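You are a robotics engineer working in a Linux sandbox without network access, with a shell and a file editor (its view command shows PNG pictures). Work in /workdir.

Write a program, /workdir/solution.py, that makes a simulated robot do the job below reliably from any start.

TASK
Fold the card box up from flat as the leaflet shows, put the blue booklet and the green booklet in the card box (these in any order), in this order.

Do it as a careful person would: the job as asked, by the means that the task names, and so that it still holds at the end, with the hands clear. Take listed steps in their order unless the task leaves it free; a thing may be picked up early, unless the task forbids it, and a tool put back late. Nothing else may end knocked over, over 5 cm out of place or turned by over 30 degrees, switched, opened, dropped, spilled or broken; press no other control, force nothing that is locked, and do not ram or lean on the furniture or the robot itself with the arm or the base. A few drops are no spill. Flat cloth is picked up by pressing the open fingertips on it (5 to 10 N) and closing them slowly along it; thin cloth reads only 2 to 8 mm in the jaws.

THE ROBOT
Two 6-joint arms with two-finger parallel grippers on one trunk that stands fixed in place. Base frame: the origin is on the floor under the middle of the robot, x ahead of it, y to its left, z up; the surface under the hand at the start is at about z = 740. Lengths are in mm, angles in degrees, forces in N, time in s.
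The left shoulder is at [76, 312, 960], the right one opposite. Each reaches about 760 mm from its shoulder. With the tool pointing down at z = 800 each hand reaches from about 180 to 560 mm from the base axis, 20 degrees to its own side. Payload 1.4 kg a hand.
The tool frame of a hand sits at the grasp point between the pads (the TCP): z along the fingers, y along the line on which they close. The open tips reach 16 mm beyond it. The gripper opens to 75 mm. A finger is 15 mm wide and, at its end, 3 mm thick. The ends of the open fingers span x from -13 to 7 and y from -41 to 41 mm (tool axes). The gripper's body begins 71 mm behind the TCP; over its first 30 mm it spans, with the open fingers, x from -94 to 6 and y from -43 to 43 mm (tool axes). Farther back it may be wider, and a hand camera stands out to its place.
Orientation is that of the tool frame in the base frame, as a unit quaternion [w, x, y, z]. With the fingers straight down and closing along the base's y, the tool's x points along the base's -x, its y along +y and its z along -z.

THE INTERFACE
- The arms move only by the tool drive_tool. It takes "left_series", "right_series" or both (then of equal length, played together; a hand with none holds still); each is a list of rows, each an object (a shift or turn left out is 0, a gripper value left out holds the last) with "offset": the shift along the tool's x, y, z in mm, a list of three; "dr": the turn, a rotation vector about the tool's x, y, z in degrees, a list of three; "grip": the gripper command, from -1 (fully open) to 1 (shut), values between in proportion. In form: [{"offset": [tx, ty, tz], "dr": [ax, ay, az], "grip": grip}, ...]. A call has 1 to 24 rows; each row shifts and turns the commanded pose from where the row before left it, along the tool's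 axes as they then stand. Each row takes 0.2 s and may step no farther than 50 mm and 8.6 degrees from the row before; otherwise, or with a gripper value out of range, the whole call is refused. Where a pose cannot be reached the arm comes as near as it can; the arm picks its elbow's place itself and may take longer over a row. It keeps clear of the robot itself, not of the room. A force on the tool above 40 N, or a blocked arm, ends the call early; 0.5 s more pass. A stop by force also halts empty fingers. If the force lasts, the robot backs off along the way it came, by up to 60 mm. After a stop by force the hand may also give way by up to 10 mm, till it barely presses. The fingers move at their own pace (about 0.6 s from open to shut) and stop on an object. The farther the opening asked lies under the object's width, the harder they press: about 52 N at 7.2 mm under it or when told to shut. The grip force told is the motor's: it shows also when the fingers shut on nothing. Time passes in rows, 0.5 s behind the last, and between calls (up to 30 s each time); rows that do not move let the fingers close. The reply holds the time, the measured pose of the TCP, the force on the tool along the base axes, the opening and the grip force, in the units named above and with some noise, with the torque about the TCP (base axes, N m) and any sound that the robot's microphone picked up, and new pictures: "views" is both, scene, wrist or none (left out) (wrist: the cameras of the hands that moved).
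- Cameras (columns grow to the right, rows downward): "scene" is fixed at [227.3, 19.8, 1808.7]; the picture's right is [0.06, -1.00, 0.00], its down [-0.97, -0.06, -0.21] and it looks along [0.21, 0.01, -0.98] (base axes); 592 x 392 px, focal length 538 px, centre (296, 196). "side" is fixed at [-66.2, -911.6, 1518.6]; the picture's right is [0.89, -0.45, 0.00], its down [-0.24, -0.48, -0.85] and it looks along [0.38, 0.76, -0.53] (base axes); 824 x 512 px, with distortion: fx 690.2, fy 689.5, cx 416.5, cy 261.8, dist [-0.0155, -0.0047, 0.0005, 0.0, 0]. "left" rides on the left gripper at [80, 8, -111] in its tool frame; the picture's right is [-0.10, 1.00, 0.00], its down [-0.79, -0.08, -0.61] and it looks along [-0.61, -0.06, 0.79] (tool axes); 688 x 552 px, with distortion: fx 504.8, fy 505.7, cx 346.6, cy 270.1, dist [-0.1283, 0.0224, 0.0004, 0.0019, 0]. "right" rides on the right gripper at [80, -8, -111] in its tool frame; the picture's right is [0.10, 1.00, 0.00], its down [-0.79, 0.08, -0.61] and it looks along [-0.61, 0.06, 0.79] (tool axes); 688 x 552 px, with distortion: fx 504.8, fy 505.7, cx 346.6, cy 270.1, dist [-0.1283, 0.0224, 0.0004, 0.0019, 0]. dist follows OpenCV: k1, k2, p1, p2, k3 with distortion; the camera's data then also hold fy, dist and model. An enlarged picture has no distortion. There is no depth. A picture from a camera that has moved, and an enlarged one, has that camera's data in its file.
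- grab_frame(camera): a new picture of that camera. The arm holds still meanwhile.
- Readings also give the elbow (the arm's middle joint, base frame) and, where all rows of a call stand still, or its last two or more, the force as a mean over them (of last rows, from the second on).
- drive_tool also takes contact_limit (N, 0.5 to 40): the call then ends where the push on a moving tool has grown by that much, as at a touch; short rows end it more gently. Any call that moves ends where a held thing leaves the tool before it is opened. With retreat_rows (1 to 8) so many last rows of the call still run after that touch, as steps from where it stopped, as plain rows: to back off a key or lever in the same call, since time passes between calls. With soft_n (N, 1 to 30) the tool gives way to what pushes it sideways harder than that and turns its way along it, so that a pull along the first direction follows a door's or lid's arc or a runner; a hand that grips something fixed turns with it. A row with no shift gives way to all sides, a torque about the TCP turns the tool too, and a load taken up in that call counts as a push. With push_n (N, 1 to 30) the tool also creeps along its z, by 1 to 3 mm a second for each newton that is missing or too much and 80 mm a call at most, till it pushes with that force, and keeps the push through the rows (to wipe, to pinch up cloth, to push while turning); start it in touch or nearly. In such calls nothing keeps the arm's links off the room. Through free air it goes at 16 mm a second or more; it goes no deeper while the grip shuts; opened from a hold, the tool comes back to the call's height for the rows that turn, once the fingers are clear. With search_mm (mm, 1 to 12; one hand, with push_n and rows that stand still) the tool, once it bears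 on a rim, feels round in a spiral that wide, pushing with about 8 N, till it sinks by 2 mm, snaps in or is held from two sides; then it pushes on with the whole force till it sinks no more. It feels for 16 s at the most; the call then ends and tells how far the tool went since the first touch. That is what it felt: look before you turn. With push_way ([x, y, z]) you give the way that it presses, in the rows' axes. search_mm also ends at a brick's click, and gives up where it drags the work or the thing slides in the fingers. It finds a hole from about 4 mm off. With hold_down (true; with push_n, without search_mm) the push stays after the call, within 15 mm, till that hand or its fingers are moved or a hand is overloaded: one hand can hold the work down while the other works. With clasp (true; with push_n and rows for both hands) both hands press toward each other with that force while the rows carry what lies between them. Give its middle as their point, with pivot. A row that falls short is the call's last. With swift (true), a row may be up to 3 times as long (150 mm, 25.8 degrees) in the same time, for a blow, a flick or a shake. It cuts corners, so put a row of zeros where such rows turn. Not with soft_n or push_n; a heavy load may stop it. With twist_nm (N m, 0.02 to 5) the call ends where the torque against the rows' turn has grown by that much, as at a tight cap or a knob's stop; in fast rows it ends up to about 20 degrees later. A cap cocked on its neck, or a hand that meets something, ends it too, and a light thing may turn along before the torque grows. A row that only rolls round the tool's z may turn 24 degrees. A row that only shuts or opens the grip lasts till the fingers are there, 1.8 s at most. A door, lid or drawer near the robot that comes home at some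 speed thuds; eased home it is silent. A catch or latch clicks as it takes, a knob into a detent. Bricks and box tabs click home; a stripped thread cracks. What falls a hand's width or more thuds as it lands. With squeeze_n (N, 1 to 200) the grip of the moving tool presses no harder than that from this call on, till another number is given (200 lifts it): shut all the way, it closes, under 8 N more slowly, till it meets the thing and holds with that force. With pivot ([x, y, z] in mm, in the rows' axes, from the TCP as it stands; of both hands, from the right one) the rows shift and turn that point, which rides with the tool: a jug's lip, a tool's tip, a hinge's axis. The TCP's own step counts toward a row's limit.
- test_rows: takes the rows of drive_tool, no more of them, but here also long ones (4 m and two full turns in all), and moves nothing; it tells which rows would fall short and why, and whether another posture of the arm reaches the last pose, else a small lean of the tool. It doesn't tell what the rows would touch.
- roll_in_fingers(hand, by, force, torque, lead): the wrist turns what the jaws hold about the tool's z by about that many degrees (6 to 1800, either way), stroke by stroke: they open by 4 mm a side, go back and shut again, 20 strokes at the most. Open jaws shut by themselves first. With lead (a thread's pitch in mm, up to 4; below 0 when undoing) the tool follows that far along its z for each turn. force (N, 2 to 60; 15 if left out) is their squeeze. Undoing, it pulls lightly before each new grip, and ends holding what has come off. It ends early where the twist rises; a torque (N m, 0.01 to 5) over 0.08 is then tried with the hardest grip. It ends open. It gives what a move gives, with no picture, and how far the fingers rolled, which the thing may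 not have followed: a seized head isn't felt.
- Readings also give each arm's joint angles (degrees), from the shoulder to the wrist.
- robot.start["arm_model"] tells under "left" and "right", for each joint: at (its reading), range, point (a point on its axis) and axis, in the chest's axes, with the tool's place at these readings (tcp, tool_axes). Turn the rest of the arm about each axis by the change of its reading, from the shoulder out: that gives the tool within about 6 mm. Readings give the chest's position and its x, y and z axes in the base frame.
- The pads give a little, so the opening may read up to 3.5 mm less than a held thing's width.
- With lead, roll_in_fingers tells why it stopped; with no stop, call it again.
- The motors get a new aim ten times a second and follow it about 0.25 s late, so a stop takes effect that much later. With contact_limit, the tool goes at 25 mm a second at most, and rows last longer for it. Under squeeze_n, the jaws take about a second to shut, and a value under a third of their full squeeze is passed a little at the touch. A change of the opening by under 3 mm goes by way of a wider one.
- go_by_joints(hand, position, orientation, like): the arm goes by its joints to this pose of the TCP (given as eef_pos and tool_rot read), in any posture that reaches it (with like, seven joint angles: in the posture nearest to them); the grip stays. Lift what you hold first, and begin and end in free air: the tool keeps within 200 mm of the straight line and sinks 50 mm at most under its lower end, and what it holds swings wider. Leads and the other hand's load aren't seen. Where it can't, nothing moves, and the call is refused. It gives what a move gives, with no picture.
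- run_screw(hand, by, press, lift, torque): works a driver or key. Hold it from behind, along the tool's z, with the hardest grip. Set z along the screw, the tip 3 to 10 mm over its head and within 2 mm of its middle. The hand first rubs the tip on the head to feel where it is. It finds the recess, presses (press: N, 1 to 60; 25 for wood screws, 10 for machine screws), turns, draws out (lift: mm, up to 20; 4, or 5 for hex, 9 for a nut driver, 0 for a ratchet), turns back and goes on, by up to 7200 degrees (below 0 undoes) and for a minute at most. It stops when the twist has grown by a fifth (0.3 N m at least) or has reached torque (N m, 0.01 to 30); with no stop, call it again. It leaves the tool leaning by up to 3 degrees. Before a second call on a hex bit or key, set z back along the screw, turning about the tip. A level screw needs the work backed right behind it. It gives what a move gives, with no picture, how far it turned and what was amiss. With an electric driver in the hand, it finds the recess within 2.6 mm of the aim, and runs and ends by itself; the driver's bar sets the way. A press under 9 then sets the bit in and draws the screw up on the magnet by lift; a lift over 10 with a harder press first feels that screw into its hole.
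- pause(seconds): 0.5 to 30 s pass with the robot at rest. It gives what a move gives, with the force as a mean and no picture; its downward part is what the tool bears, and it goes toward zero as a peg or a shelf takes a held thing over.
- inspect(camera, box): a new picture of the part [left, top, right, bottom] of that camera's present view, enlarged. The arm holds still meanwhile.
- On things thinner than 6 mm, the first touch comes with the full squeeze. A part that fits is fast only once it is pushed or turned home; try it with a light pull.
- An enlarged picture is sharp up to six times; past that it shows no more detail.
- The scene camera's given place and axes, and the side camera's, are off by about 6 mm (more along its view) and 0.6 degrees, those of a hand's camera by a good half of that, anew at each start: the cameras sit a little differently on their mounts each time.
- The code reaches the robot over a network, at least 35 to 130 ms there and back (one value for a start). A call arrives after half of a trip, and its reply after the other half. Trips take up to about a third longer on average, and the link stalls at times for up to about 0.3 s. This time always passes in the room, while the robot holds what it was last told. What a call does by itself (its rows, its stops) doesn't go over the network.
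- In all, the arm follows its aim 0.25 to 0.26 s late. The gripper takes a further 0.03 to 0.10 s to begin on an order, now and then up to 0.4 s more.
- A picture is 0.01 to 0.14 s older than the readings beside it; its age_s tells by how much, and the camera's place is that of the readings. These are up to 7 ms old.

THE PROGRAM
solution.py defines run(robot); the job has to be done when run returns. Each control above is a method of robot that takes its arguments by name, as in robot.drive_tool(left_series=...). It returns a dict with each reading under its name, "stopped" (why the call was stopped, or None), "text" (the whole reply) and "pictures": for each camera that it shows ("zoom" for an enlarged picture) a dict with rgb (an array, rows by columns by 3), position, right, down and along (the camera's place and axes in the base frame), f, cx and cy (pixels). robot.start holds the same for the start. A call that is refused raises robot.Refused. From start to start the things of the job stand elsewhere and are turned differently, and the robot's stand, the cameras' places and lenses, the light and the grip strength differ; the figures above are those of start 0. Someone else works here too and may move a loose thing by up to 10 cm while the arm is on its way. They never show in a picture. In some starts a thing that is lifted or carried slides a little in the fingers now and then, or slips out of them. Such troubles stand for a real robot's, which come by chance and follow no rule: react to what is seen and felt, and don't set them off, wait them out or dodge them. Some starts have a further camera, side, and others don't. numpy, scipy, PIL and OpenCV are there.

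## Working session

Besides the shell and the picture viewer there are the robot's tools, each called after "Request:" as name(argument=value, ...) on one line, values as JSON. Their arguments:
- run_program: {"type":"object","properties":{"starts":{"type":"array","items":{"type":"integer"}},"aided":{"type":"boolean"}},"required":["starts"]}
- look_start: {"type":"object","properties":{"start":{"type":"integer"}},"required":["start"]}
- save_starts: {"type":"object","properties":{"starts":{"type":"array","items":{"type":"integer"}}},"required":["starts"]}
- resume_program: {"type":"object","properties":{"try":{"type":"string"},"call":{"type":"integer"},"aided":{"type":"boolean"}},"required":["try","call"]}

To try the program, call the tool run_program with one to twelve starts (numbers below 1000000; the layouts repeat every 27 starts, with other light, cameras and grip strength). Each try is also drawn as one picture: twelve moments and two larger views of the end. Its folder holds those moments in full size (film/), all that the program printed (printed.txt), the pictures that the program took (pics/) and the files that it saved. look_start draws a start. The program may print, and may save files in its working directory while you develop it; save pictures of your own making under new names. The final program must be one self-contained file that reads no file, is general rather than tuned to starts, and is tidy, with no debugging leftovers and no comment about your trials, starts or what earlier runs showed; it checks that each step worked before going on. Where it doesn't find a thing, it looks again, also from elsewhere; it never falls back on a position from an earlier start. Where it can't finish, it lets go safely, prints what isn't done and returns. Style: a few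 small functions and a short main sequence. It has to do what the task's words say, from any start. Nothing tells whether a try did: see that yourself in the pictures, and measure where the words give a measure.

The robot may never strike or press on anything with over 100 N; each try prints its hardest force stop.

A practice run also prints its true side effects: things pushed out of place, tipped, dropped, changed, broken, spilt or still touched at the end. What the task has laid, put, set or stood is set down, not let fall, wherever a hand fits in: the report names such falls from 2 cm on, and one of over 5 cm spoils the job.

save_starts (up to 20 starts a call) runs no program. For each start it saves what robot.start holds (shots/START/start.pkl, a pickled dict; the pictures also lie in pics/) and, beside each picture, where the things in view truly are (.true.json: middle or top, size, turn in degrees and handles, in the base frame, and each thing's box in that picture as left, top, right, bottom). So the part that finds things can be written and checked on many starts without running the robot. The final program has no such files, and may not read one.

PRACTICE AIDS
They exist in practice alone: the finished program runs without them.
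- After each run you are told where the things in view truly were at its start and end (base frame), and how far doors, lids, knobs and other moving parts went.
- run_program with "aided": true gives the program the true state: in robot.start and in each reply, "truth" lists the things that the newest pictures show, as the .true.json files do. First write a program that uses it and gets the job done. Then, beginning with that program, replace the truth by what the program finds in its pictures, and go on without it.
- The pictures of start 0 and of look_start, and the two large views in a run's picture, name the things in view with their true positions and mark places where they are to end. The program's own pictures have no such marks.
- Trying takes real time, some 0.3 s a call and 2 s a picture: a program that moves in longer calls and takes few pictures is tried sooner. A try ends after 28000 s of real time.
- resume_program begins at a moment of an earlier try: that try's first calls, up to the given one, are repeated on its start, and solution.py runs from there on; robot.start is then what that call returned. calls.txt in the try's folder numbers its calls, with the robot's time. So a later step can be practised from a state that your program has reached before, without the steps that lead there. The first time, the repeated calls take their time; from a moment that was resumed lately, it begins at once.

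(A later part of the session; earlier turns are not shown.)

View /workdir/view/s0.png

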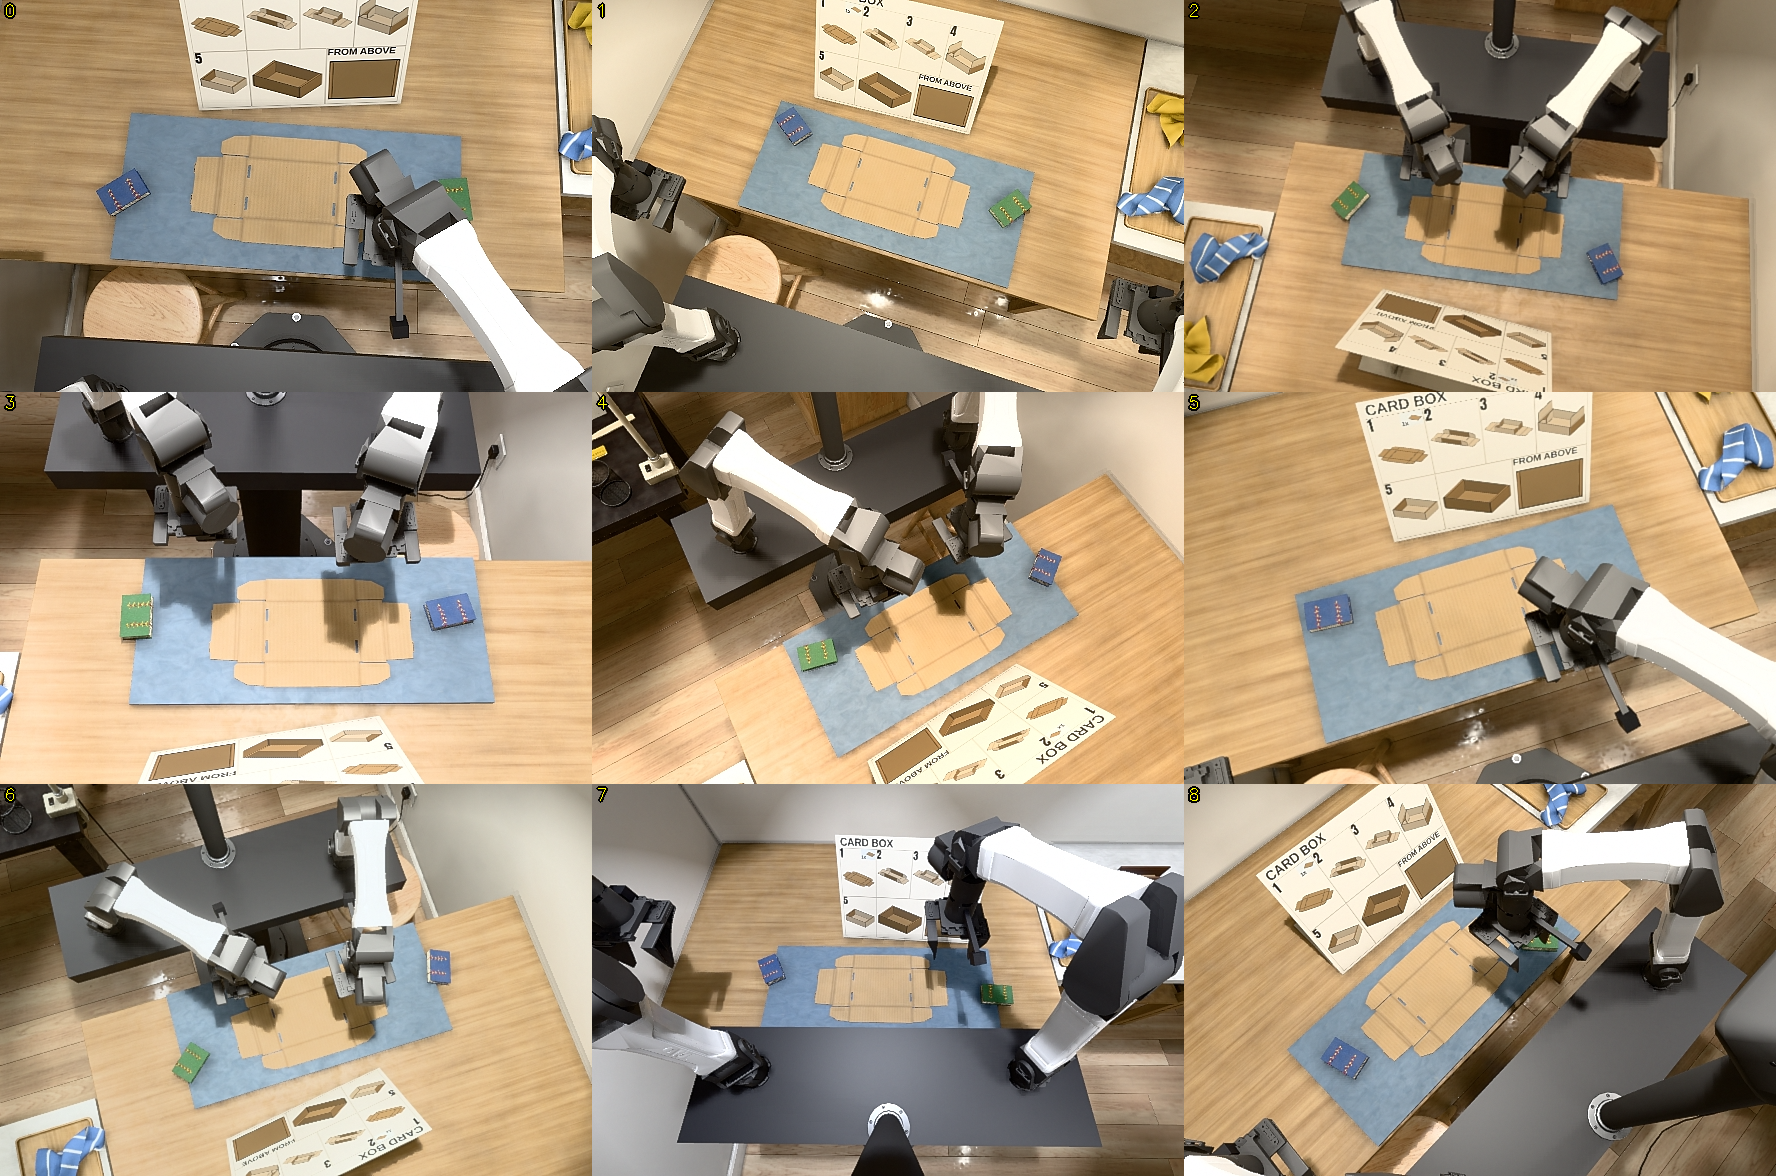

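View /workdir/view/s1.png

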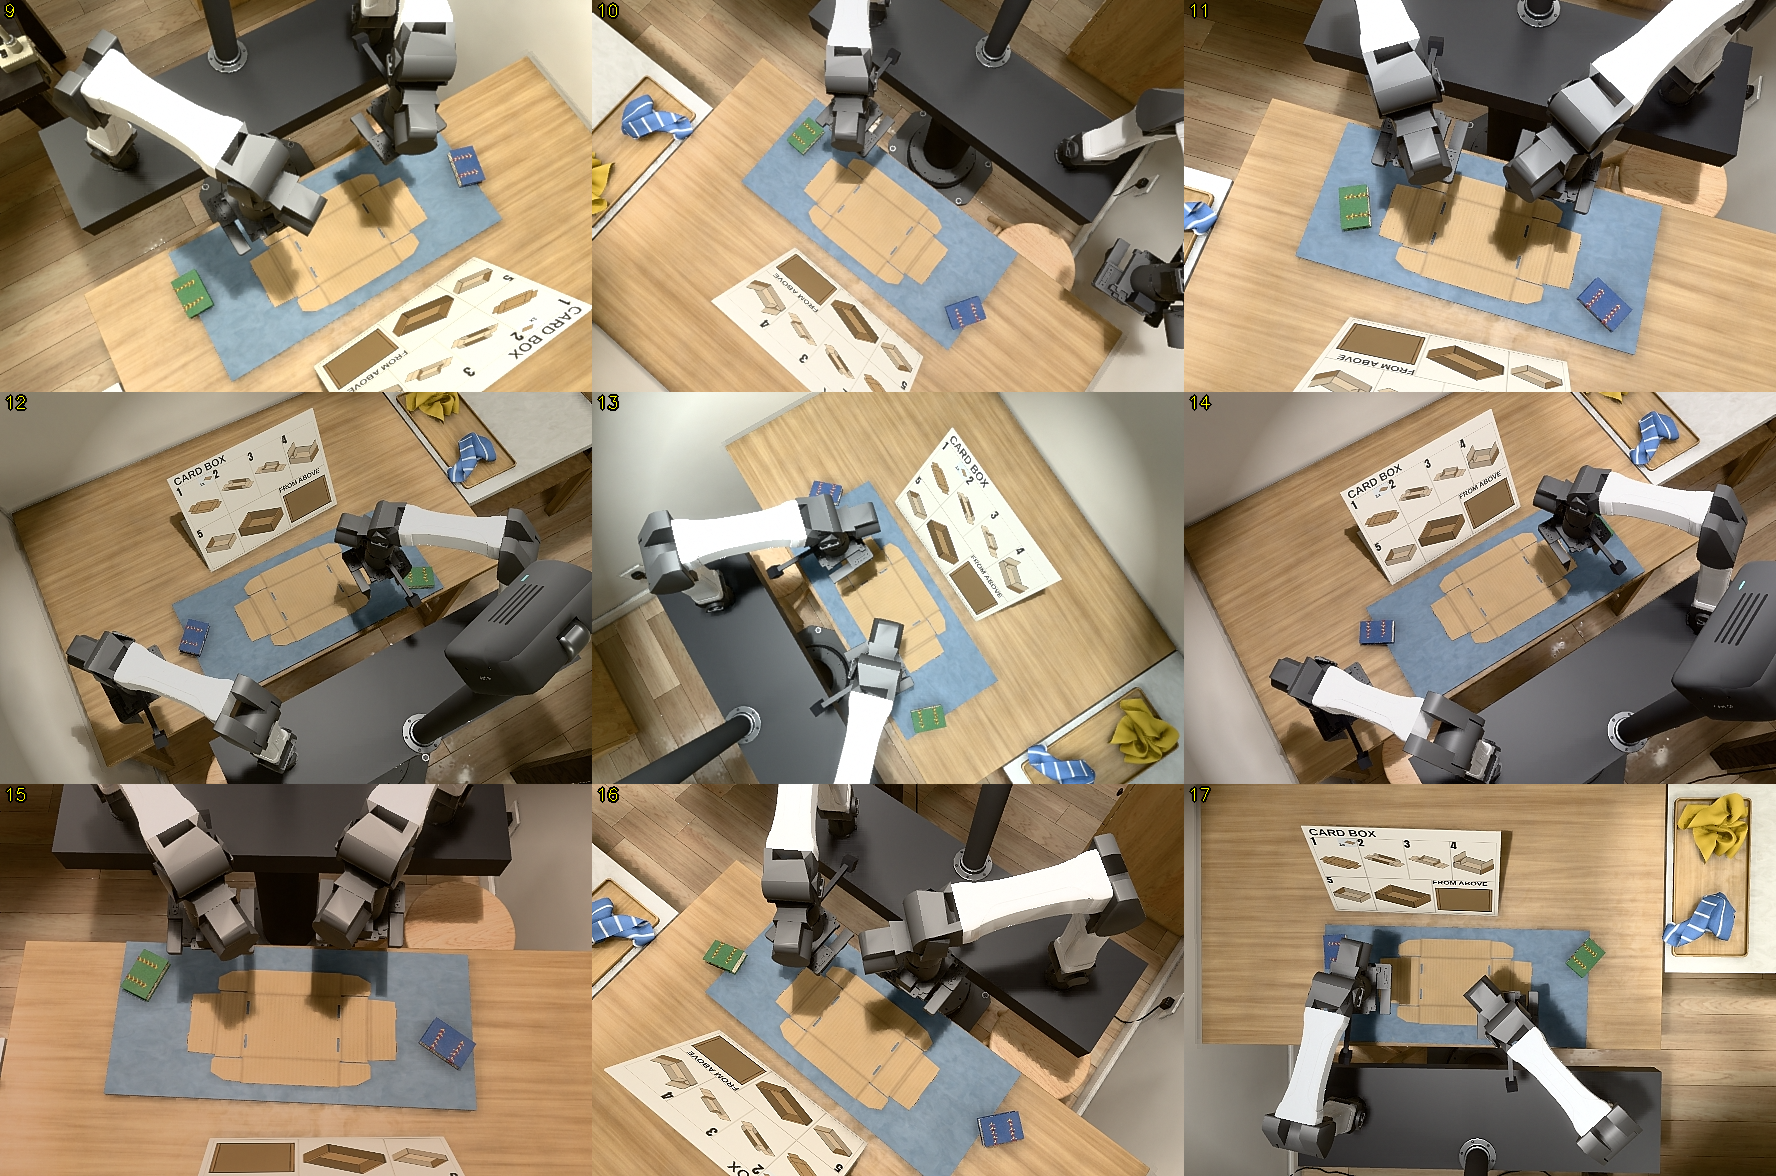

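View /workdir/view/s2.png

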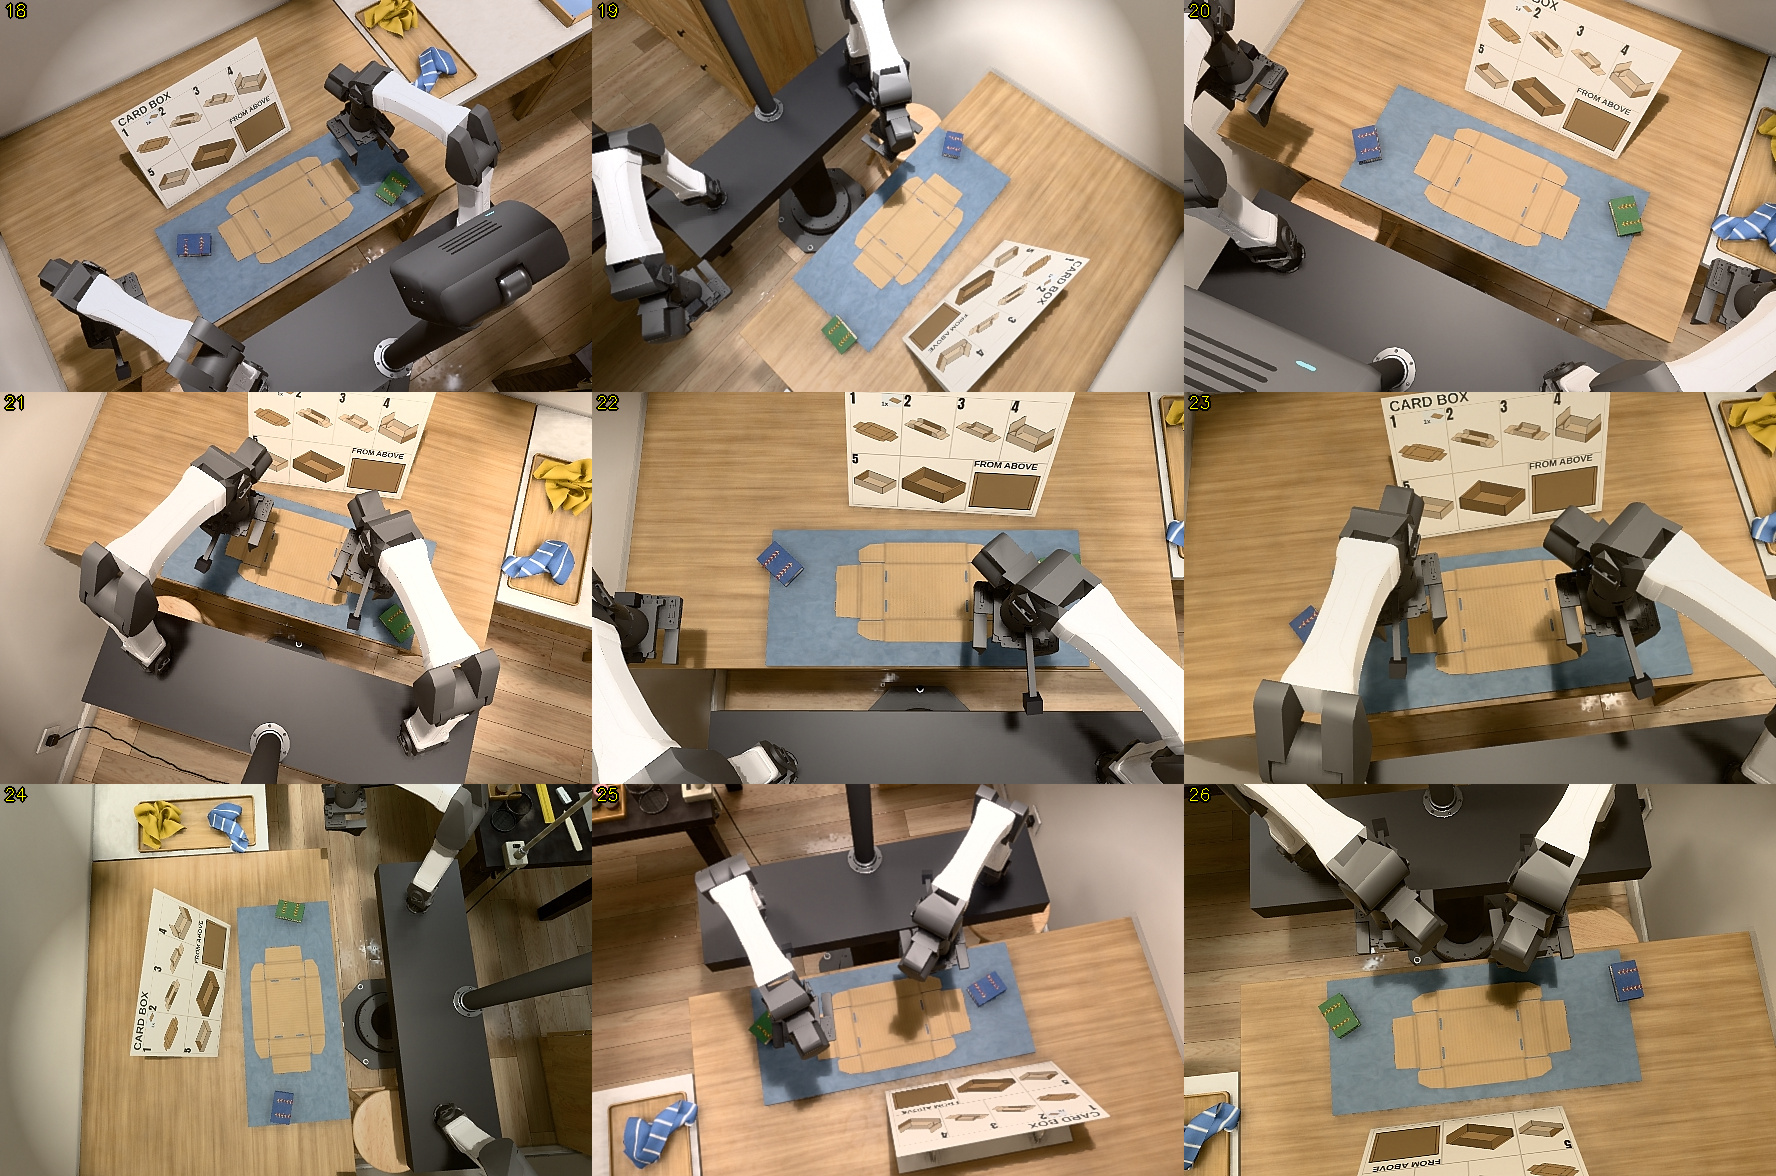

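```bash
cd /workdir; cat > solution.py <<'E'
import numpy as np
def run(robot):
    print(dir(robot))
    r=robot.inspect(camera='scene',box=[180,0,410,110]); print(r['text'])
    r=robot.inspect(camera='scene',box=[180,120,370,260])
    r=robot.inspect(camera='side',box=[470,100,700,300])
    r=robot.inspect(camera='side',box=[490,130,600,220])
    r=robot.inspect(camera='side',box=[570,165,680,255])
    r=robot.inspect(camera='side',box=[350,240,550,380])
    r=robot.inspect(camera='right',box=[240,110,460,350])
    r=robot.inspect(camera='side',box=[100,60,500,300])
    print({k:v for k,v in r['pictures']['zoom'].items() if k!='rgb'}, r['pictures']['zoom']['rgb'].shape)
    r=robot.drive_tool(right_series=[{"offset":[0,0,0],"grip":1}]*4,views='both'); print(r['text'])
    print(r.keys())
    print(r.get('truth'))
    r=robot.test_rows(right_series=[{"offset":[-400,0,0]},{"offset":[0,0,200]}]); print(r)
E
```

```text
(no output)
```

Request:
run_program(starts=[0], aided=true)

```text
start 0: the program ran to its end; ended at 2 s after 10 calls; force stops 0; side effects: none; picture: runs/003_start0/film.png
truly, at the start (base frame, mm): card box middle [465.0, 30.0, 753.0], turned -91.0 degrees; blue booklet middle [439.0, 358.0, 763.0], turned 36.0 degrees; card box inside top [469.0, 30.0, 755.0], turned -91.0 degrees; green booklet middle [462.0, -293.0, 763.0], turned -82.0 degrees; card box right front ear middle [379.0, -86.0, 753.0], turned to 0.0 degrees (shut 90.0, open 0.0); card box right wall top middle [463.0, -115.0, 753.0], turned to 0.0 degrees (shut 90.0, open 0.0); card box right inner wall middle [463.0, -142.0, 753.0], turned to 0.0 degrees (shut 90.0, open 0.0); card box right outer wall middle [463.0, -87.0, 753.0], turned to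 0.0 degrees (shut 90.0, open 0.0); card box front wall middle [379.0, 31.0, 753.0], turned to 0.0 degrees (shut 90.0, open 0.0); blue work board middle [455.0, 30.0, 746.0], turned -91.0 degrees; card box right back ear middle [548.0, -88.0, 753.0], turned to 0.0 degrees (shut 90.0, open 0.0); card box left front ear middle [382.0, 148.0, 753.0], turned to 0.0 degrees (shut 90.0, open 0.0); card box back wall middle [550.0, 29.0, 753.0], turned to 0.0 degrees (shut 90.0, open 0.0); card box left outer wall middle [466.0, 148.0, 753.0], turned to 0.0 degrees (shut 90.0, open 0.0); card box left wall top middle [467.0, 175.0, 753.0], turned to 0.0 degrees (shut 90.0, open 0.0); card box left inner wall middle [467.0, 202.0, 753.0], turned to 0.0 degrees (shut 90.0, open 0.0)
truly, at the end (base frame, mm): card box middle [465.0, 30.0, 753.0], turned -91.0 degrees; blue booklet middle [439.0, 358.0, 763.0], turned 36.0 degrees; card box inside top [469.0, 30.0, 755.0], turned -91.0 degrees; green booklet middle [462.0, -293.0, 763.0], turned -82.0 degrees; card box right front ear middle [379.0, -86.0, 753.0], turned to 0.0 degrees (shut 90.0, open 0.0); card box right wall top middle [463.0, -115.0, 753.0], turned to 0.0 degrees (shut 90.0, open 0.0); card box right inner wall middle [463.0, -142.0, 753.0], turned to 0.0 degrees (shut 90.0, open 0.0); card box right outer wall middle [463.0, -87.0, 753.0], turned to 0.0 degrees (shut 90.0, open 0.0); card box front wall middle [379.0, 31.0, 753.0], turned to 0.0 degrees (shut 90.0, open 0.0); blue work board middle [455.0, 30.0, 746.0], turned -91.0 degrees; card box right back ear middle [548.0, -88.0, 753.0], turned to 0.0 degrees (shut 90.0, open 0.0); card box left front ear middle [382.0, 148.0, 753.0], turned to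 0.0 degrees (shut 90.0, open 0.0); card box back wall middle [550.0, 29.0, 753.0], turned to 0.0 degrees (shut 90.0, open 0.0); card box left outer wall middle [466.0, 148.0, 753.0], turned to 0.0 degrees (shut 90.0, open 0.0); card box left wall top middle [467.0, 175.0, 753.0], turned to 0.0 degrees (shut 90.0, open 0.0); card box left inner wall middle [467.0, 202.0, 753.0], turned to 0.0 degrees (shut 90.0, open 0.0)
truly, parts that move: card box right front ear turns from 90 (shut) to 0 (open) degrees: 0 at the start, 0 to 0 on the way, 0 at the end; card box right wall top turns from 90 (shut) to 0 (open) degrees: 0 at the start, 0 to 0 on the way, 0 at the end; card box right inner wall turns from 90 (shut) to 0 (open) degrees: 0 at the start, 0 to 0 on the way, 0 at the end; card box right outer wall turns from 90 (shut) to 0 (open) degrees: 0 at the start, 0 to 0 on the way, 0 at the end; card box front wall turns from 90 (shut) to 0 (open) degrees: 0 at the start, 0 to 0 on the way, 0 at the end; card box right back ear turns from 90 (shut) to 0 (open) degrees: 0 at the start, 0 to 0 on the way, 0 at the end; card box left front ear turns from 90 (shut) to 0 (open) degrees: 0 at the start, 0 to 0 on the way, 0 at the end; card box back wall turns from 90 (shut) to 0 (open) degrees: 0 at the start, 0 to 0 on the way, 0 at the end
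t', 'centre': [462.0, -293.0, 763.0], 'size': [56.0, 86.0, 22.0], 'yaw': -82.0, 'tilt': 0, 'foot_top_z': [752.0, 774.0]}, {'name': 'card box right front ear', 'centre': [379.0, -86.0, 753.0], 'handles': [[383.0, -108.0, 753.0]], 'moves': 'turns', 'axis': [-1.0, 0.01, 0.0], 'pivot': [377.0, -59.0, 753.0], 'now': 0.0, 'shut_open': [90.0, 0.0]}, {'name': 'card box right wall top', 'centre': [463.0, -115.0, 753.0], 'moves': 'turns', 'axis': [-1.0, 0.01, 0.0], 'pivot': [463.0, -111.0, 753.0], 'now': 0.0, 'shut_open': [90.0, 0.0]}, {'name': 'card box right inner wall', 'centre': [463.0, -142.0, 753.0], 'handles': [[463.0, -157.0, 753.0]], 'moves': 'turns', 'axis': [-1.0, 0.01, 0.0], 'pivot': [463.0, -118.0, 753.0], 'now': 0.0, 'shut_open': [90.0, 0.0]}, {'name': 'card box right outer wall', 'centre': [463.0, -87.0, 753.0], 'moves': 'turns', 'axis': [-1.0, 0.01, 0.0], 'pivot': [464.0, -63.0, 753.0], 'now': 0.0, 'shut_open': [90.0, 0.0]}, {'name': 'card box front wall', 'centre': [379.0, 31.0, 753.0], 'moves': 'turns', 'axis': [0.01, 1.0, 0.0], 'pivot': [403.0, 31.0, 753.0], 'now': 0.0, 'shut_open': [90.0, 0.0]}, {'name': 'blue work board', 'centre': [455.0, 30.0, 746.0], 'size': [680.0, 300.0, 12.0], 'yaw': -91.0, 'tilt': 0, 'foot_top_z': [740.0, 752.0]}, {'name': 'card box right back ear', 'centre': [548.0, -88.0, 753.0], 'handles': [[543.0, -110.0, 753.0]], 'moves': 'turns', 'axis': [-1.0, 0.01, 0.0], 'pivot': [550.0, -61.0, 753.0], 'now': 0.0, 'shut_open': [90.0, 0.0]}, {'name': 'card box left front ear', 'centre': [382.0, 148.0, 753.0], 'handles': [[386.0, 171.0, 753.0]], 'moves': 'turns', 'axis': [1.0, -0.01, 0.0], 'pivot': [380.0, 121.0, 753.0], 'now': 0.0, 'shut_open': [90.0, 0.0]}, {'name': 'card box back wall', 'centre': [550.0, 29.0, 753.0], 'moves': 'turns', 'axis':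 [-0.01, -1.0, 0.0], 'pivot': [526.0, 29.0, 753.0], 'now': 0.0, 'shut_open': [90.0, 0.0]}, {'name': 'card box left outer wall', 'centre': [466.0, 148.0, 753.0], 'moves': 'turns', 'axis': [1.0, -0.01, 0.0], 'pivot': [466.0, 123.0, 753.0], 'now': 0.0, 'shut_open': [90.0, 0.0]}, {'name': 'card box left wall top', 'centre': [467.0, 175.0, 753.0], 'moves': 'turns', 'axis': [1.0, -0.01, 0.0], 'pivot': [466.0, 171.0, 753.0], 'now': 0.0, 'shut_open': [90.0, 0.0]}, {'name': 'card box left inner wall', 'centre': [467.0, 202.0, 753.0], 'handles': [[467.0, 218.0, 753.0]], 'moves': 'turns', 'axis': [1.0, -0.01, 0.0], 'pivot': [467.0, 178.0, 753.0], 'now': 0.0, 'shut_open': [90.0, 0.0]}], 'pictures': {}}
```

```bash
cd /workdir; ls -R runs/003_start0; cut -c1-1500 runs/003_start0/printed.txt; cat runs/003_start0/calls.txt | cut -c1-300
```

```text
runs/003_start0:
calls.txt
film
film.png
pics
printed.txt
solution.py

runs/003_start0/film:
00_0s.png
01_0s.png
02_0s.png
03_2s.png
04_2s.png
05_2s.png
06_2s.png
07_2s.png
08_2s.png
09_2s.png
10_2s.png
11_2s.png

runs/003_start0/pics:
000_left.json
000_left.png
000_right.json
000_right.png
000_scene.json
000_scene.png
000_side.json
000_side.png
001_zoom.json
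001_zoom.png
002_zoom.json
002_zoom.png
003_zoom.json
003_zoom.png
004_zoom.json
004_zoom.png
005_zoom.json
005_zoom.png
006_zoom.json
006_zoom.png
007_zoom.json
007_zoom.png
008_zoom.json
008_zoom.png
009_right.json
009_right.png
009_scene.json
009_scene.png
['Refused', '__class__', '__delattr__', '__dict__', '__dir__', '__doc__', '__eq__', '__firstlineno__', '__format__', '__ge__', '__getattr__', '__getattribute__', '__getstate__', '__gt__', '__hash__', '__init__', '__init_subclass__', '__le__', '__lt__', '__module__', '__ne__', '__new__', '__reduce__', '__reduce_ex__', '__repr__', '__setattr__', '__sizeof__', '__static_attributes__', '__str__', '__subclasshook__', '__weakref__', '_answer', '_n', 'start']
2.57 times; it has an f, cx and cy of its own
{'position': array([ -66.2, -911.6, 1518.6]), 'right': array([ 0.8941, -0.4479,  0.    ]), 'down': array([-0.2394, -0.478 , -0.8451]), 'along': array([ 0.3785,  0.7556, -0.5346]), 'f': 1415.3, 'cx': 652.4, 'cy': 424.5, 'age_s': 0.053} (511, 824, 3)
time_s: 2.2
left_eef_pos: [250.9, 477.1, 1016.9]
left_tool_rot: [0.0, -0.003, 1.0, 0.006]
left_contact_force: [0.2, -0.3, -0.2]
left_mean force: [-0.17, 0.05, 0.15]
left_moment: [-0.02, 0.02, 0.01]
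left_opening: 75.0
left_finger_force: 0.1
left_joint angles: [-36.7, 4.9, 0.0, 91.1, 83.6, 90.6, -36.4]
left_elbow: [91.0, 328.0, 1223.1]
right_eef_pos: [310.8, -120.5, 964.5]
right_tool_rot: [0.0, -0.002, 1.0, -0.003]
right_contact_force: [-0.3, -0.2, -0.5]
right_mean force: [0.11, -0.13, -0.15]
right_moment: [0.0, -0.03, 0.0]
right_opening: 0.0
right_finger_force: 36.3
right_joint angles: [31.5, 16.2, 0.0, 89.5, 74.4, 90.2, 31.2]
right_elbow: [139.3, -252.6, 1211.7]
right joints allow a turn about the tool's z of: [90.0, -160.0]
chest position: [0.0, 0.1, 960.0]
chest axes: [[1.0, 0.0, 0.0], [0.0, 1.0, 0.0], [0.0, 0.0, 1.0]]
dict_keys(['stopped', 'text', 'time_s', 'left_eef_pos', 'left_tool_rot', 'left_contact_force', 'left_mean force', 'left_moment', 'left_opening', 'left_finger_force', 'left_joint angles', 'left_elbow', 'right_eef_pos', 'right_tool_rot', 'right_contact_force', 'right_mean force', 'right_moment', 'right_opening', 'right_finger_force', 'right_joint angles', 'right_elbow', "right joints allow a turn about the tool's z of", 'chest position', 'chest axes', 'truth', 'pictures'])
[{'name': 'card box', 'centre': [465.0, 30.0, 753.0], 'size': [186.0, 123.0, 3.0], 'yaw': -91.0, 'tilt': 0, 'foot_top_z': [752.0, 755.0]}, {'name': 'blue booklet', 'centre': [439.0, 358.0, 763.0], 'size': [56.0, 86.0, 22.0], 'yaw': 36.0, 'tilt': 0, 'foot_top_z': [752.0, 774.0]}, {'name': 'card box inside', 'top': [469.0, 30.0, 755.0], 'size': [142.0, 96.0], 'yaw': -91.0}, {'name': 'green booklet', 'centre': [462.0, -293.0, 763.0], 'size': [56.0, 86.0, 22.0], 'yaw': -82.0, 'tilt': 0, 'foot_top_z': [752.0, 774.0]}, {'name': 'card box right front ear', 'centre': [379.0, -86.0, 753.0], 'handles': [[383.0, -108.0, 753.0]], 'moves': 'turns', 'axis': [-1.0, 0.01, 0.0], 'pivot': [377.0, -59.0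, 753.0], 'now': 0.0, 'shut_open': [90.0, 0.0]}, {'name': 'card box right wall top', 'centre': [463.0, -115.0, 753.0], 'moves': 'turns', 'axis': [-1.0, 0.01, 0.0], 'pivot': [463.0, -111.0, 753.0], 'now': 0.0, 'shut_open': [90.0, 0.0]}, {'name': 'card box right inner wall', 'centre': [463.0, -142.0, 753.0], 'handles': [[463.0, -157.0, 753.0]], 'moves': 'turns', 'axis': [-1.0, 0.01, 0.0], 'pivot': [463.0, -118.0, 753.0], 'now': 0.0, 'shut_open': [90.0, 0.0]}, {'name': 'card box right outer wall', 'centre': [463.0, -87.0, 753.0], 'moves': 'turns', 'axis': [-1.0, 0.01, 0.0], 'pivot': [464.0, -63.0, 753.0], 'now': 0.0, 'shut_open': [90.0, 0.0]}, {'name': 'card box front wall', 'centre': [379.0, 31.0, 753.0], 'moves': 'turns', 'axis': [0.01, 1.0, 0.0], 'pivot': [403.0, 31.0, 753.0], 'now': 0.0, 'shut_o
{'stopped': None, 'text': 'right hand would fall short: row 1, 2 (row 1: joint 4 at its end (1 is at the shoulder); short by 285.0 mm and 0.0 degrees; no clear posture reaches the last pose from here)', 'right hand would fall short': 'row 1, 2 (row 1: joint 4 at its end (1 is at the shoulder); short by 285.0 mm and 0.0 degrees; no clear posture reaches the last pose from here)', 'truth': [{'name': 'card box', 'centre': [465.0, 30.0, 753.0], 'size': [186.0, 123.0, 3.0], 'yaw': -91.0, 'tilt': 0, 'foot_top_z': [752.0, 755.0]}, {'name': 'blue booklet', 'centre': [439.0, 358.0, 763.0], 'size': [56.0, 86.0, 22.0], 'yaw': 36.0, 'tilt': 0, 'foot_top_z': [752.0, 774.0]}, {'name': 'card box inside', 'top': [469.0, 30.0, 755.0], 'size': [142.0, 96.0], 'yaw': -91.0}, {'name': 'green booklet', 'centre': [462.0, -293.0, 763.0], 'size': [56.0, 86.0, 22.0], 'yaw': -82.0, 'tilt': 0, 'foot_top_z': [752.0, 774.0]}, {'name': 'card box right front ear', 'centre': [379.0, -86.0, 753.0], 'handles': [[383.0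, -108.0, 753.0]], 'moves': 'turns', 'axis': [-1.0, 0.01, 0.0], 'pivot': [377.0, -59.0, 753.0], 'now': 0.0, 'shut_open': [90.0, 0.0]}, {'name': 'card box right wall top', 'centre': [463.0, -115.0, 753.0], 'moves': 'turns', 'axis': [-1.0, 0.01, 0.0], 'pivot': [463.0, -111.0, 753.0], 'now': 0.0, 'shut_open': [90.0, 0.0]}, {'name': 'card box right inner wall', 'centre': [463.0, -142.0, 753.0], 'handles': [[463.0, -157.0, 753.0]], 'moves': 'turns', 'axis': [-1.0, 0.01, 0.0], 'pivot': [463.0, -118.0, 7
1 0.1 s inspect
2 0.1 s inspect
3 0.2 s inspect
4 0.2 s inspect
5 0.3 s inspect
6 0.3 s inspect
7 0.4 s inspect
8 0.5 s inspect
9 2.2 s drive_tool
10 2.3 s test_rows
```

View /workdir/runs/003_start0/pics/001_zoom.png

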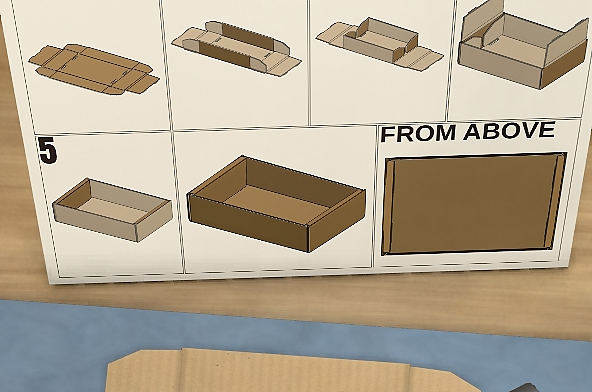

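View /workdir/runs/003_start0/pics/003_zoom.png

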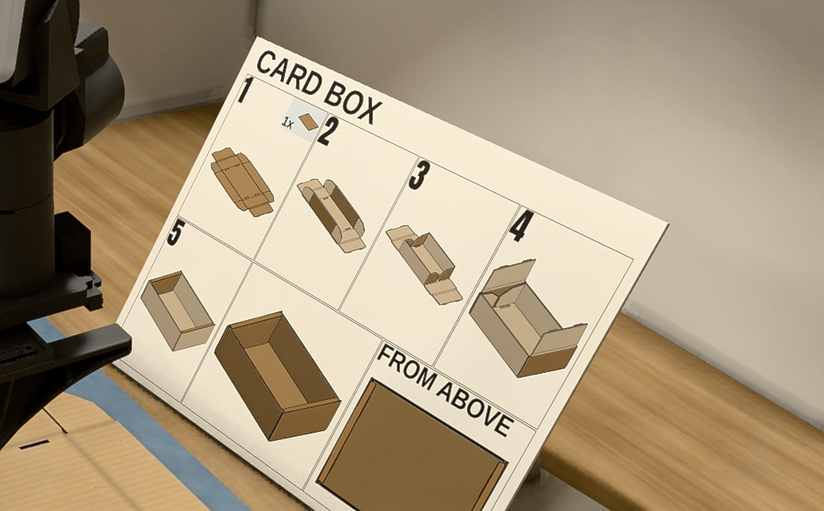

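View /workdir/runs/003_start0/pics/002_zoom.png

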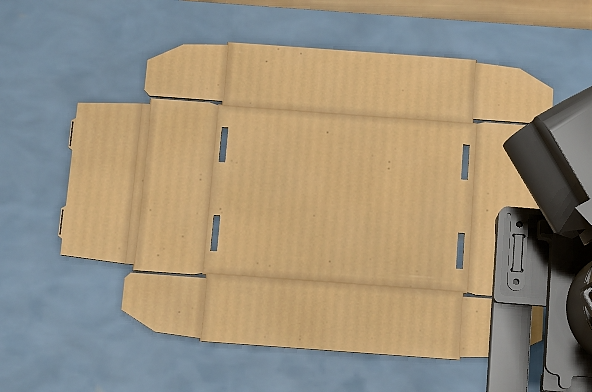

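View /workdir/runs/003_start0/pics/006_zoom.png

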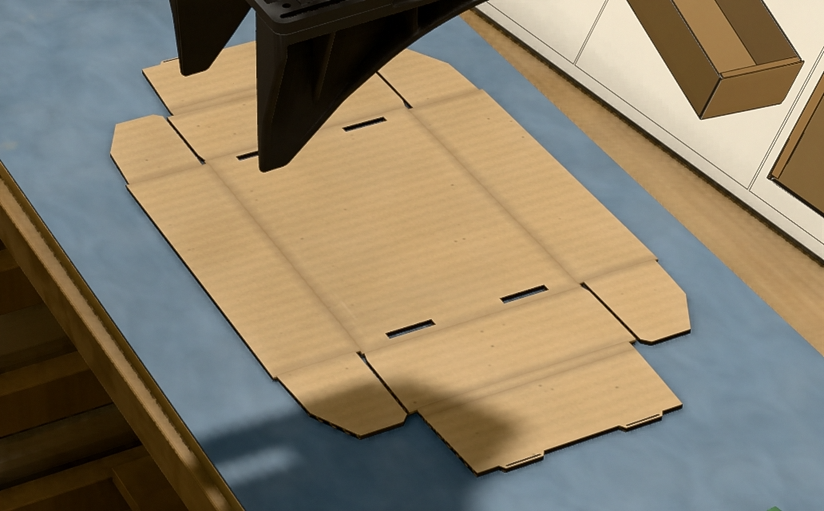

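View /workdir/runs/003_start0/pics/007_zoom.png

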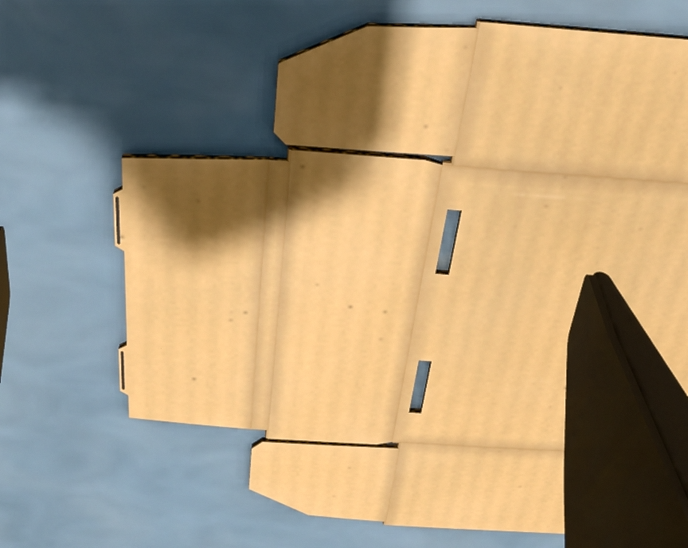

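View /workdir/runs/003_start0/pics/008_zoom.png

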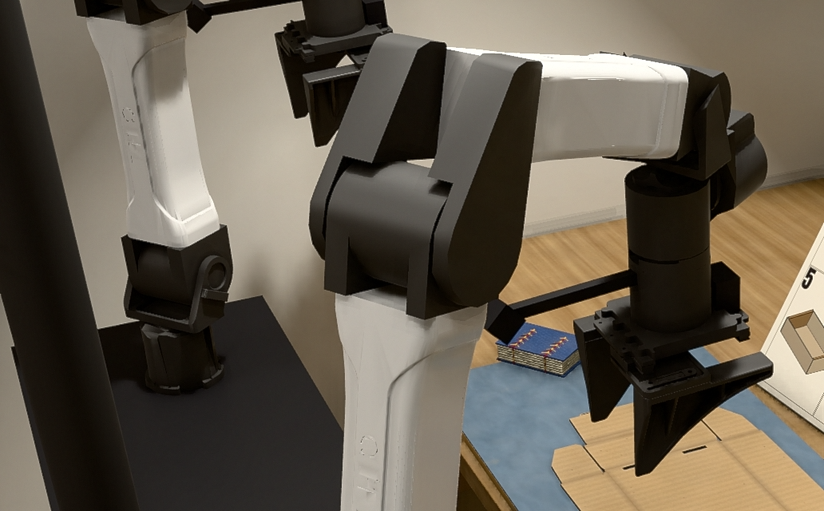

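```bash
cd /workdir; cat > geo.py <<'E'
import json,pickle,numpy as np,cv2,collections
acc=collections.defaultdict(list)
for i in range(27):
    t={}
    for c in ('scene','side','left','right'):
        t.update({x['name']:x for x in json.load(open(f'shots/{i}/pics/000_{c}.true.json'))['things']})
    c=np.array(t['card box']['centre'])
    try:
        d=np.array(t['card box left inner wall']['centre'])-np.array(t['card box right inner wall']['centre'])
    except KeyError: continue
    a=np.arctan2(-d[0],d[1]); R=np.array([[np.cos(a),-np.sin(a),0],[np.sin(a),np.cos(a),0],[0,0,1]])
    for n,x in t.items():
        if 'booklet' in n: continue
        for k in ('centre','pivot','top','handles'):
            if k in x: acc[n,k].append(R.T@(np.array(x[k]).reshape(-1)[:3]-c))
        if n=='leaflet' : print(i,x)
for k in sorted(acc): print(k,len(acc[k]),np.mean(acc[k],0).round(1))
for i in range(27):
    s=pickle.load(open(f'shots/{i}/start.pkl','rb'))
    p=s['pictures']['scene']
    print(i,s['left_eef_pos'],s['right_eef_pos'],s['left_tool_rot'],p['position'],p['f'],p['rgb'].shape,'dist' in p, s['pictures']['left']['f'],s['pictures']['left']['rgb'].shape)
E
python3 geo.py; python3 -c "
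import cv2,scipy,numpy;print(cv2.__version__,scipy.__version__,numpy.__version__)
try:
    import matplotlib; print('mpl')
except Exception as e: print(e)"
```

```text
('blue paste cloth', 'centre') 1 [ 175.3 -603.5   14. ]
('blue work board', 'centre') 21 [-10.  -0.  -7.]
('card box', 'centre') 23 [0. 0. 0.]
('card box back wall', 'centre') 14 [85.6 -0.2  0. ]
('card box back wall', 'pivot') 14 [61.5 -0.1  0. ]
('card box front wall', 'centre') 21 [-85.9  -0.1   0. ]
('card box front wall', 'pivot') 21 [-61.5  -0.1   0. ]
('card box inside', 'top') 23 [ 4. -0.  2.]
('card box left back ear', 'centre') 13 [ 84.1 116.8   0. ]
('card box left back ear', 'handles') 13 [ 80.  139.3   0. ]
('card box left back ear', 'pivot') 13 [86.1 89.8  0. ]
('card box left front ear', 'centre') 23 [-84.3 116.8   0. ]
('card box left front ear', 'handles') 23 [-80.3 139.3   0. ]
('card box left front ear', 'pivot') 23 [-86.4  89.8   0. ]
('card box left inner wall', 'centre') 23 [-1.000e-01  1.717e+02  0.000e+00]
('card box left inner wall', 'handles') 23 [ -0.  187.2   0. ]
('card box left inner wall', 'pivot') 23 [-1.00e-01  1.48e+02  0.00e+00]
('card box left outer wall', 'centre') 21 [ -0.3 117.3   0. ]
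('card box left outer wall', 'pivot') 21 [-0.2 93.1  0. ]
('card box left wall top', 'centre') 23 [-1.000e-01  1.448e+02  0.000e+00]
('card box left wall top', 'pivot') 23 [ -0.2 141.1   0. ]
('card box right back ear', 'centre') 15 [  84.1 -116.9    0. ]
('card box right back ear', 'handles') 15 [  80.  -139.5    0. ]
('card box right back ear', 'pivot') 15 [ 86.  -89.9   0. ]
('card box right front ear', 'centre') 23 [ -84.4 -117.     0. ]
('card box right front ear', 'handles') 23 [ -80.3 -139.3    0. ]
('card box right front ear', 'pivot') 23 [-86.3 -90.1   0. ]
('card box right inner wall', 'centre') 23 [-1.000e-01 -1.719e+02  0.000e+00]
('card box right inner wall', 'handles') 23 [-1.000e-01 -1.875e+02  0.000e+00]
('card box right inner wall', 'pivot') 23 [  -0.2 -148.1    0. ]
('card box right outer wall', 'centre') 21 [-1.000e-01 -1.177e+02  0.000e+00]
('card box right outer wall', 'pivot') 21 [ -0.1 -93.3   0. ]
('card box right wall top', 'centre') 22 [  -0.2 -144.9    0. ]
('card box right wall top', 'pivot') 22 [  -0.2 -141.3    0. ]
0 [251.0, 477.1, 1016.8] [310.9, -120.7, 964.5] [0.0, -0.003, 1.0, 0.006] [ 227.3   19.8 1808.7] 538.5 (392, 592, 3) False 504.8 (552, 688, 3)
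1 [234.6, 496.7, 964.4] [285.7, -431.7, 963.1] [-0.003, -0.001, 1.0, 0.007] [ 171.7  -13.6 1842.5] 462.9 (392, 592, 3) False 504.8 (552, 688, 3)
2 [311.0, 118.6, 964.7] [316.5, -104.9, 964.4] [-0.002, 0.001, 1.0, -0.003] [ 761.    56.2 2068.7] 538.5 (392, 592, 3) False 504.8 (552, 688, 3)
3 [348.4, 184.7, 964.3] [318.1, -101.6, 964.3] [-0.001, 0.001, 1.0, 0.003] [ 766.8   54.8 1734.7] 521.3 (392, 592, 3) False 504.8 (552, 688, 3)
4 [312.6, 119.2, 964.6] [313.5, -111.9, 964.3] [0.002, 0.0, 1.0, 0.002] [ 590.3 -199.2 1728.6] 403.8 (392, 592, 3) False 504.8 (552, 688, 3)
5 [255.2, 476.3, 963.9] [322.2, -87.2, 964.2] [0.0, -0.002, 1.0, 0.006] [ 232.7   91.7 1782.7] 538.5 (392, 592, 3) False 504.8 (552, 688, 3)
6 [330.5, 218.1, 964.6] [271.5, -18.3, 964.2] [0.002, -0.001, 1.0, 0.001] [ 602.6   13.4 2125.7] 538.5 (392, 592, 3) False 504.8 (552, 688, 3)
7 [249.5, 479.2, 1027.7] [306.0, -135.0, 964.5] [-0.001, -0.001, 1.0, 0.008] [1.5700e+01 9.0000e-01 1.4775e+03] 261.2 (392, 592, 3) False 504.8 (552, 688, 3)
8 [251.7, 474.0, 997.9] [259.9, -84.8, 998.5] [-0.003, 0.0, 1.0, 0.006] [  94.2  219.2 1755. ] 456.2 (392, 592, 3) False 504.8 (552, 688, 3)
9 [299.0, 148.0, 999.2] [309.8, -125.1, 1003.1] [-0.002, 0.0, 1.0, -0.001] [ 561.7 -180.8 1763.3] 471.0 (392, 592, 3) False 504.8 (552, 688, 3)
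10 [251.2, 477.3, 1016.8] [314.0, -109.9, 963.9] [0.0, -0.001, 1.0, 0.007] [ 546.2  126.6 1799.1] 407.3 (392, 592, 3) False 504.8 (552, 688, 3)
11 [313.5, 110.5, 964.0] [318.8, -100.8, 964.3] [-0.008, -0.002, 1.0, 0.004] [ 609.1   66.2 1711.5] 486.5 (392, 592, 3) False 504.8 (552, 688, 3)
12 [239.4, 485.5, 1023.2] [265.1, -67.0, 964.8] [0.0, -0.001, 1.0, 0.006] [ -62.6  338.6 2091.6] 538.5 (392, 592, 3) False 504.8 (552, 688, 3)
13 [331.4, 211.8, 963.9] [268.3, -44.9, 964.5] [-0.004, 0.0, 1.0, -0.003] [ 351.6    3.8 1813.4] 375.4 (392, 592, 3) False 504.8 (552, 688, 3)
14 [256.2, 475.8, 964.2] [312.7, -117.7, 964.4] [-0.001, 0.0, 1.0, 0.005] [   3.8  339.1 2068.3] 538.5 (392, 592, 3) False 504.8 (552, 688, 3)
15 [308.1, 129.8, 964.8] [323.1, -85.9, 964.4] [0.003, 0.001, 1.0, 0.002] [ 682.    40.9 1737. ] 527.8 (392, 592, 3) False 504.8 (552, 688, 3)
16 [255.3, 96.3, 1003.0] [315.1, -111.0, 964.3] [-0.001, 0.001, 1.0, -0.002] [ 532.9  214.5 1797.4] 463.7 (392, 592, 3) False 504.8 (552, 688, 3)
17 [318.3, 235.1, 993.3] [264.9, -65.1, 964.4] [0.001, -0.001, 1.0, 0.002] [ 415.7  -31.7 2136.1] 538.5 (392, 592, 3) False 504.8 (552, 688, 3)
18 [265.2, 455.6, 1013.3] [370.2, -202.9, 963.9] [0.0, 0.0, 1.0, 0.007] [ -46.7  261.9 2107.5] 538.5 (392, 592, 3) False 504.8 (552, 688, 3)
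19 [315.5, 107.4, 965.0] [266.9, -459.7, 963.2] [0.0, 0.001, 1.0, -0.003] [ 667.9 -268.3 1820.3] 365.8 (392, 592, 3) False 504.8 (552, 688, 3)
20 [267.3, 460.2, 1003.3] [258.5, -469.1, 1025.7] [0.001, 0.0, 1.0, 0.008] [  98.3 -123.1 1814.4] 466.9 (392, 592, 3) False 504.8 (552, 688, 3)
21 [344.5, 194.8, 964.4] [322.1, -82.5, 964.6] [0.001, -0.001, 1.0, 0.002] [ 143.3   10.9 1803.8] 409.1 (392, 592, 3) False 504.8 (552, 688, 3)
22 [251.5, 477.6, 1000.0] [261.4, -77.1, 996.2] [-0.001, -0.002, 1.0, 0.006] [ 185.7  103.2 1792.3] 490.4 (392, 592, 3) False 504.8 (552, 688, 3)
23 [339.9, 202.4, 964.3] [265.6, -71.2, 1012.7] [0.0, -0.001, 1.0, 0.001] [  95.6  126.9 1761.2] 538.5 (392, 592, 3) False 504.8 (552, 688, 3)
24 [272.8, 450.3, 963.2] [250.7, -476.8, 1019.5] [-0.001, 0.0, 1.0, 0.006] [ 440.3   97.  1873.2] 363.5 (392, 592, 3) False 504.8 (552, 688, 3)
25 [259.8, 83.6, 1016.9] [344.3, -192.7, 964.5] [0.001, 0.001, 1.0, -0.005] [ 679.4  -67.1 2094.1] 538.5 (392, 592, 3) False 504.8 (552, 688, 3)
26 [304.1, 135.6, 995.8] [258.9, -85.0, 1023.4] [-0.004, 0.002, 1.0, 0.005] [ 558.7   22.2 1781.9] 455.3 (392, 592, 3) False 504.8 (552, 688, 3)
4.12.0 1.16.1 2.3.5
No module named 'matplotlib'
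```

```bash
cd /workdir; cat > rect.py <<'E'
import json,cv2,numpy as np
def load(p):
    c=json.load(open(p+'.json')); c={k:(np.array(v) if isinstance(v,list) else v) for k,v in c.items()}
    c['rgb']=cv2.imread(p+'.png')[:,:,::-1].copy(); return c
def project(c,P):
    R=np.array([c['right'],c['down'],c['along']]); q=(np.asarray(P,float)-c['position'])@R.T
    x,y=q[...,0]/q[...,2],q[...,1]/q[...,2]
    if 'dist' in c:
        k1,k2,p1,p2,k3=c['dist']; r=x*x+y*y; g=1+k1*r+k2*r*r+k3*r**3
        x,y=x*g+2*p1*x*y+p2*(r+2*x*x),y*g+p1*(r+2*y*y)+2*p2*x*y
    return np.stack([c['f']*x+c['cx'],c.get('fy',c['f'])*y+c['cy']],-1)
def top(c,cx,cy,z,hx,hy,s):
    X,Y=np.meshgrid(np.arange(hx,-hx,-1/s)+cx,np.arange(hy,-hy,-1/s)+cy,indexing='ij')
    uv=project(c,np.stack([X,Y,np.full_like(X,z)],-1)).astype(np.float32)
    return cv2.remap(c['rgb'],uv[...,0],uv[...,1],cv2.INTER_CUBIC)
E
python3 -c "
from rect import *
c=load('runs/003_start0/pics/002_zoom')
im=top(c,465,30,755,130,220,3.5)
cv2.imwrite('view/a.png',im[:,:,::-1])
"
```

```text
(no output)
```

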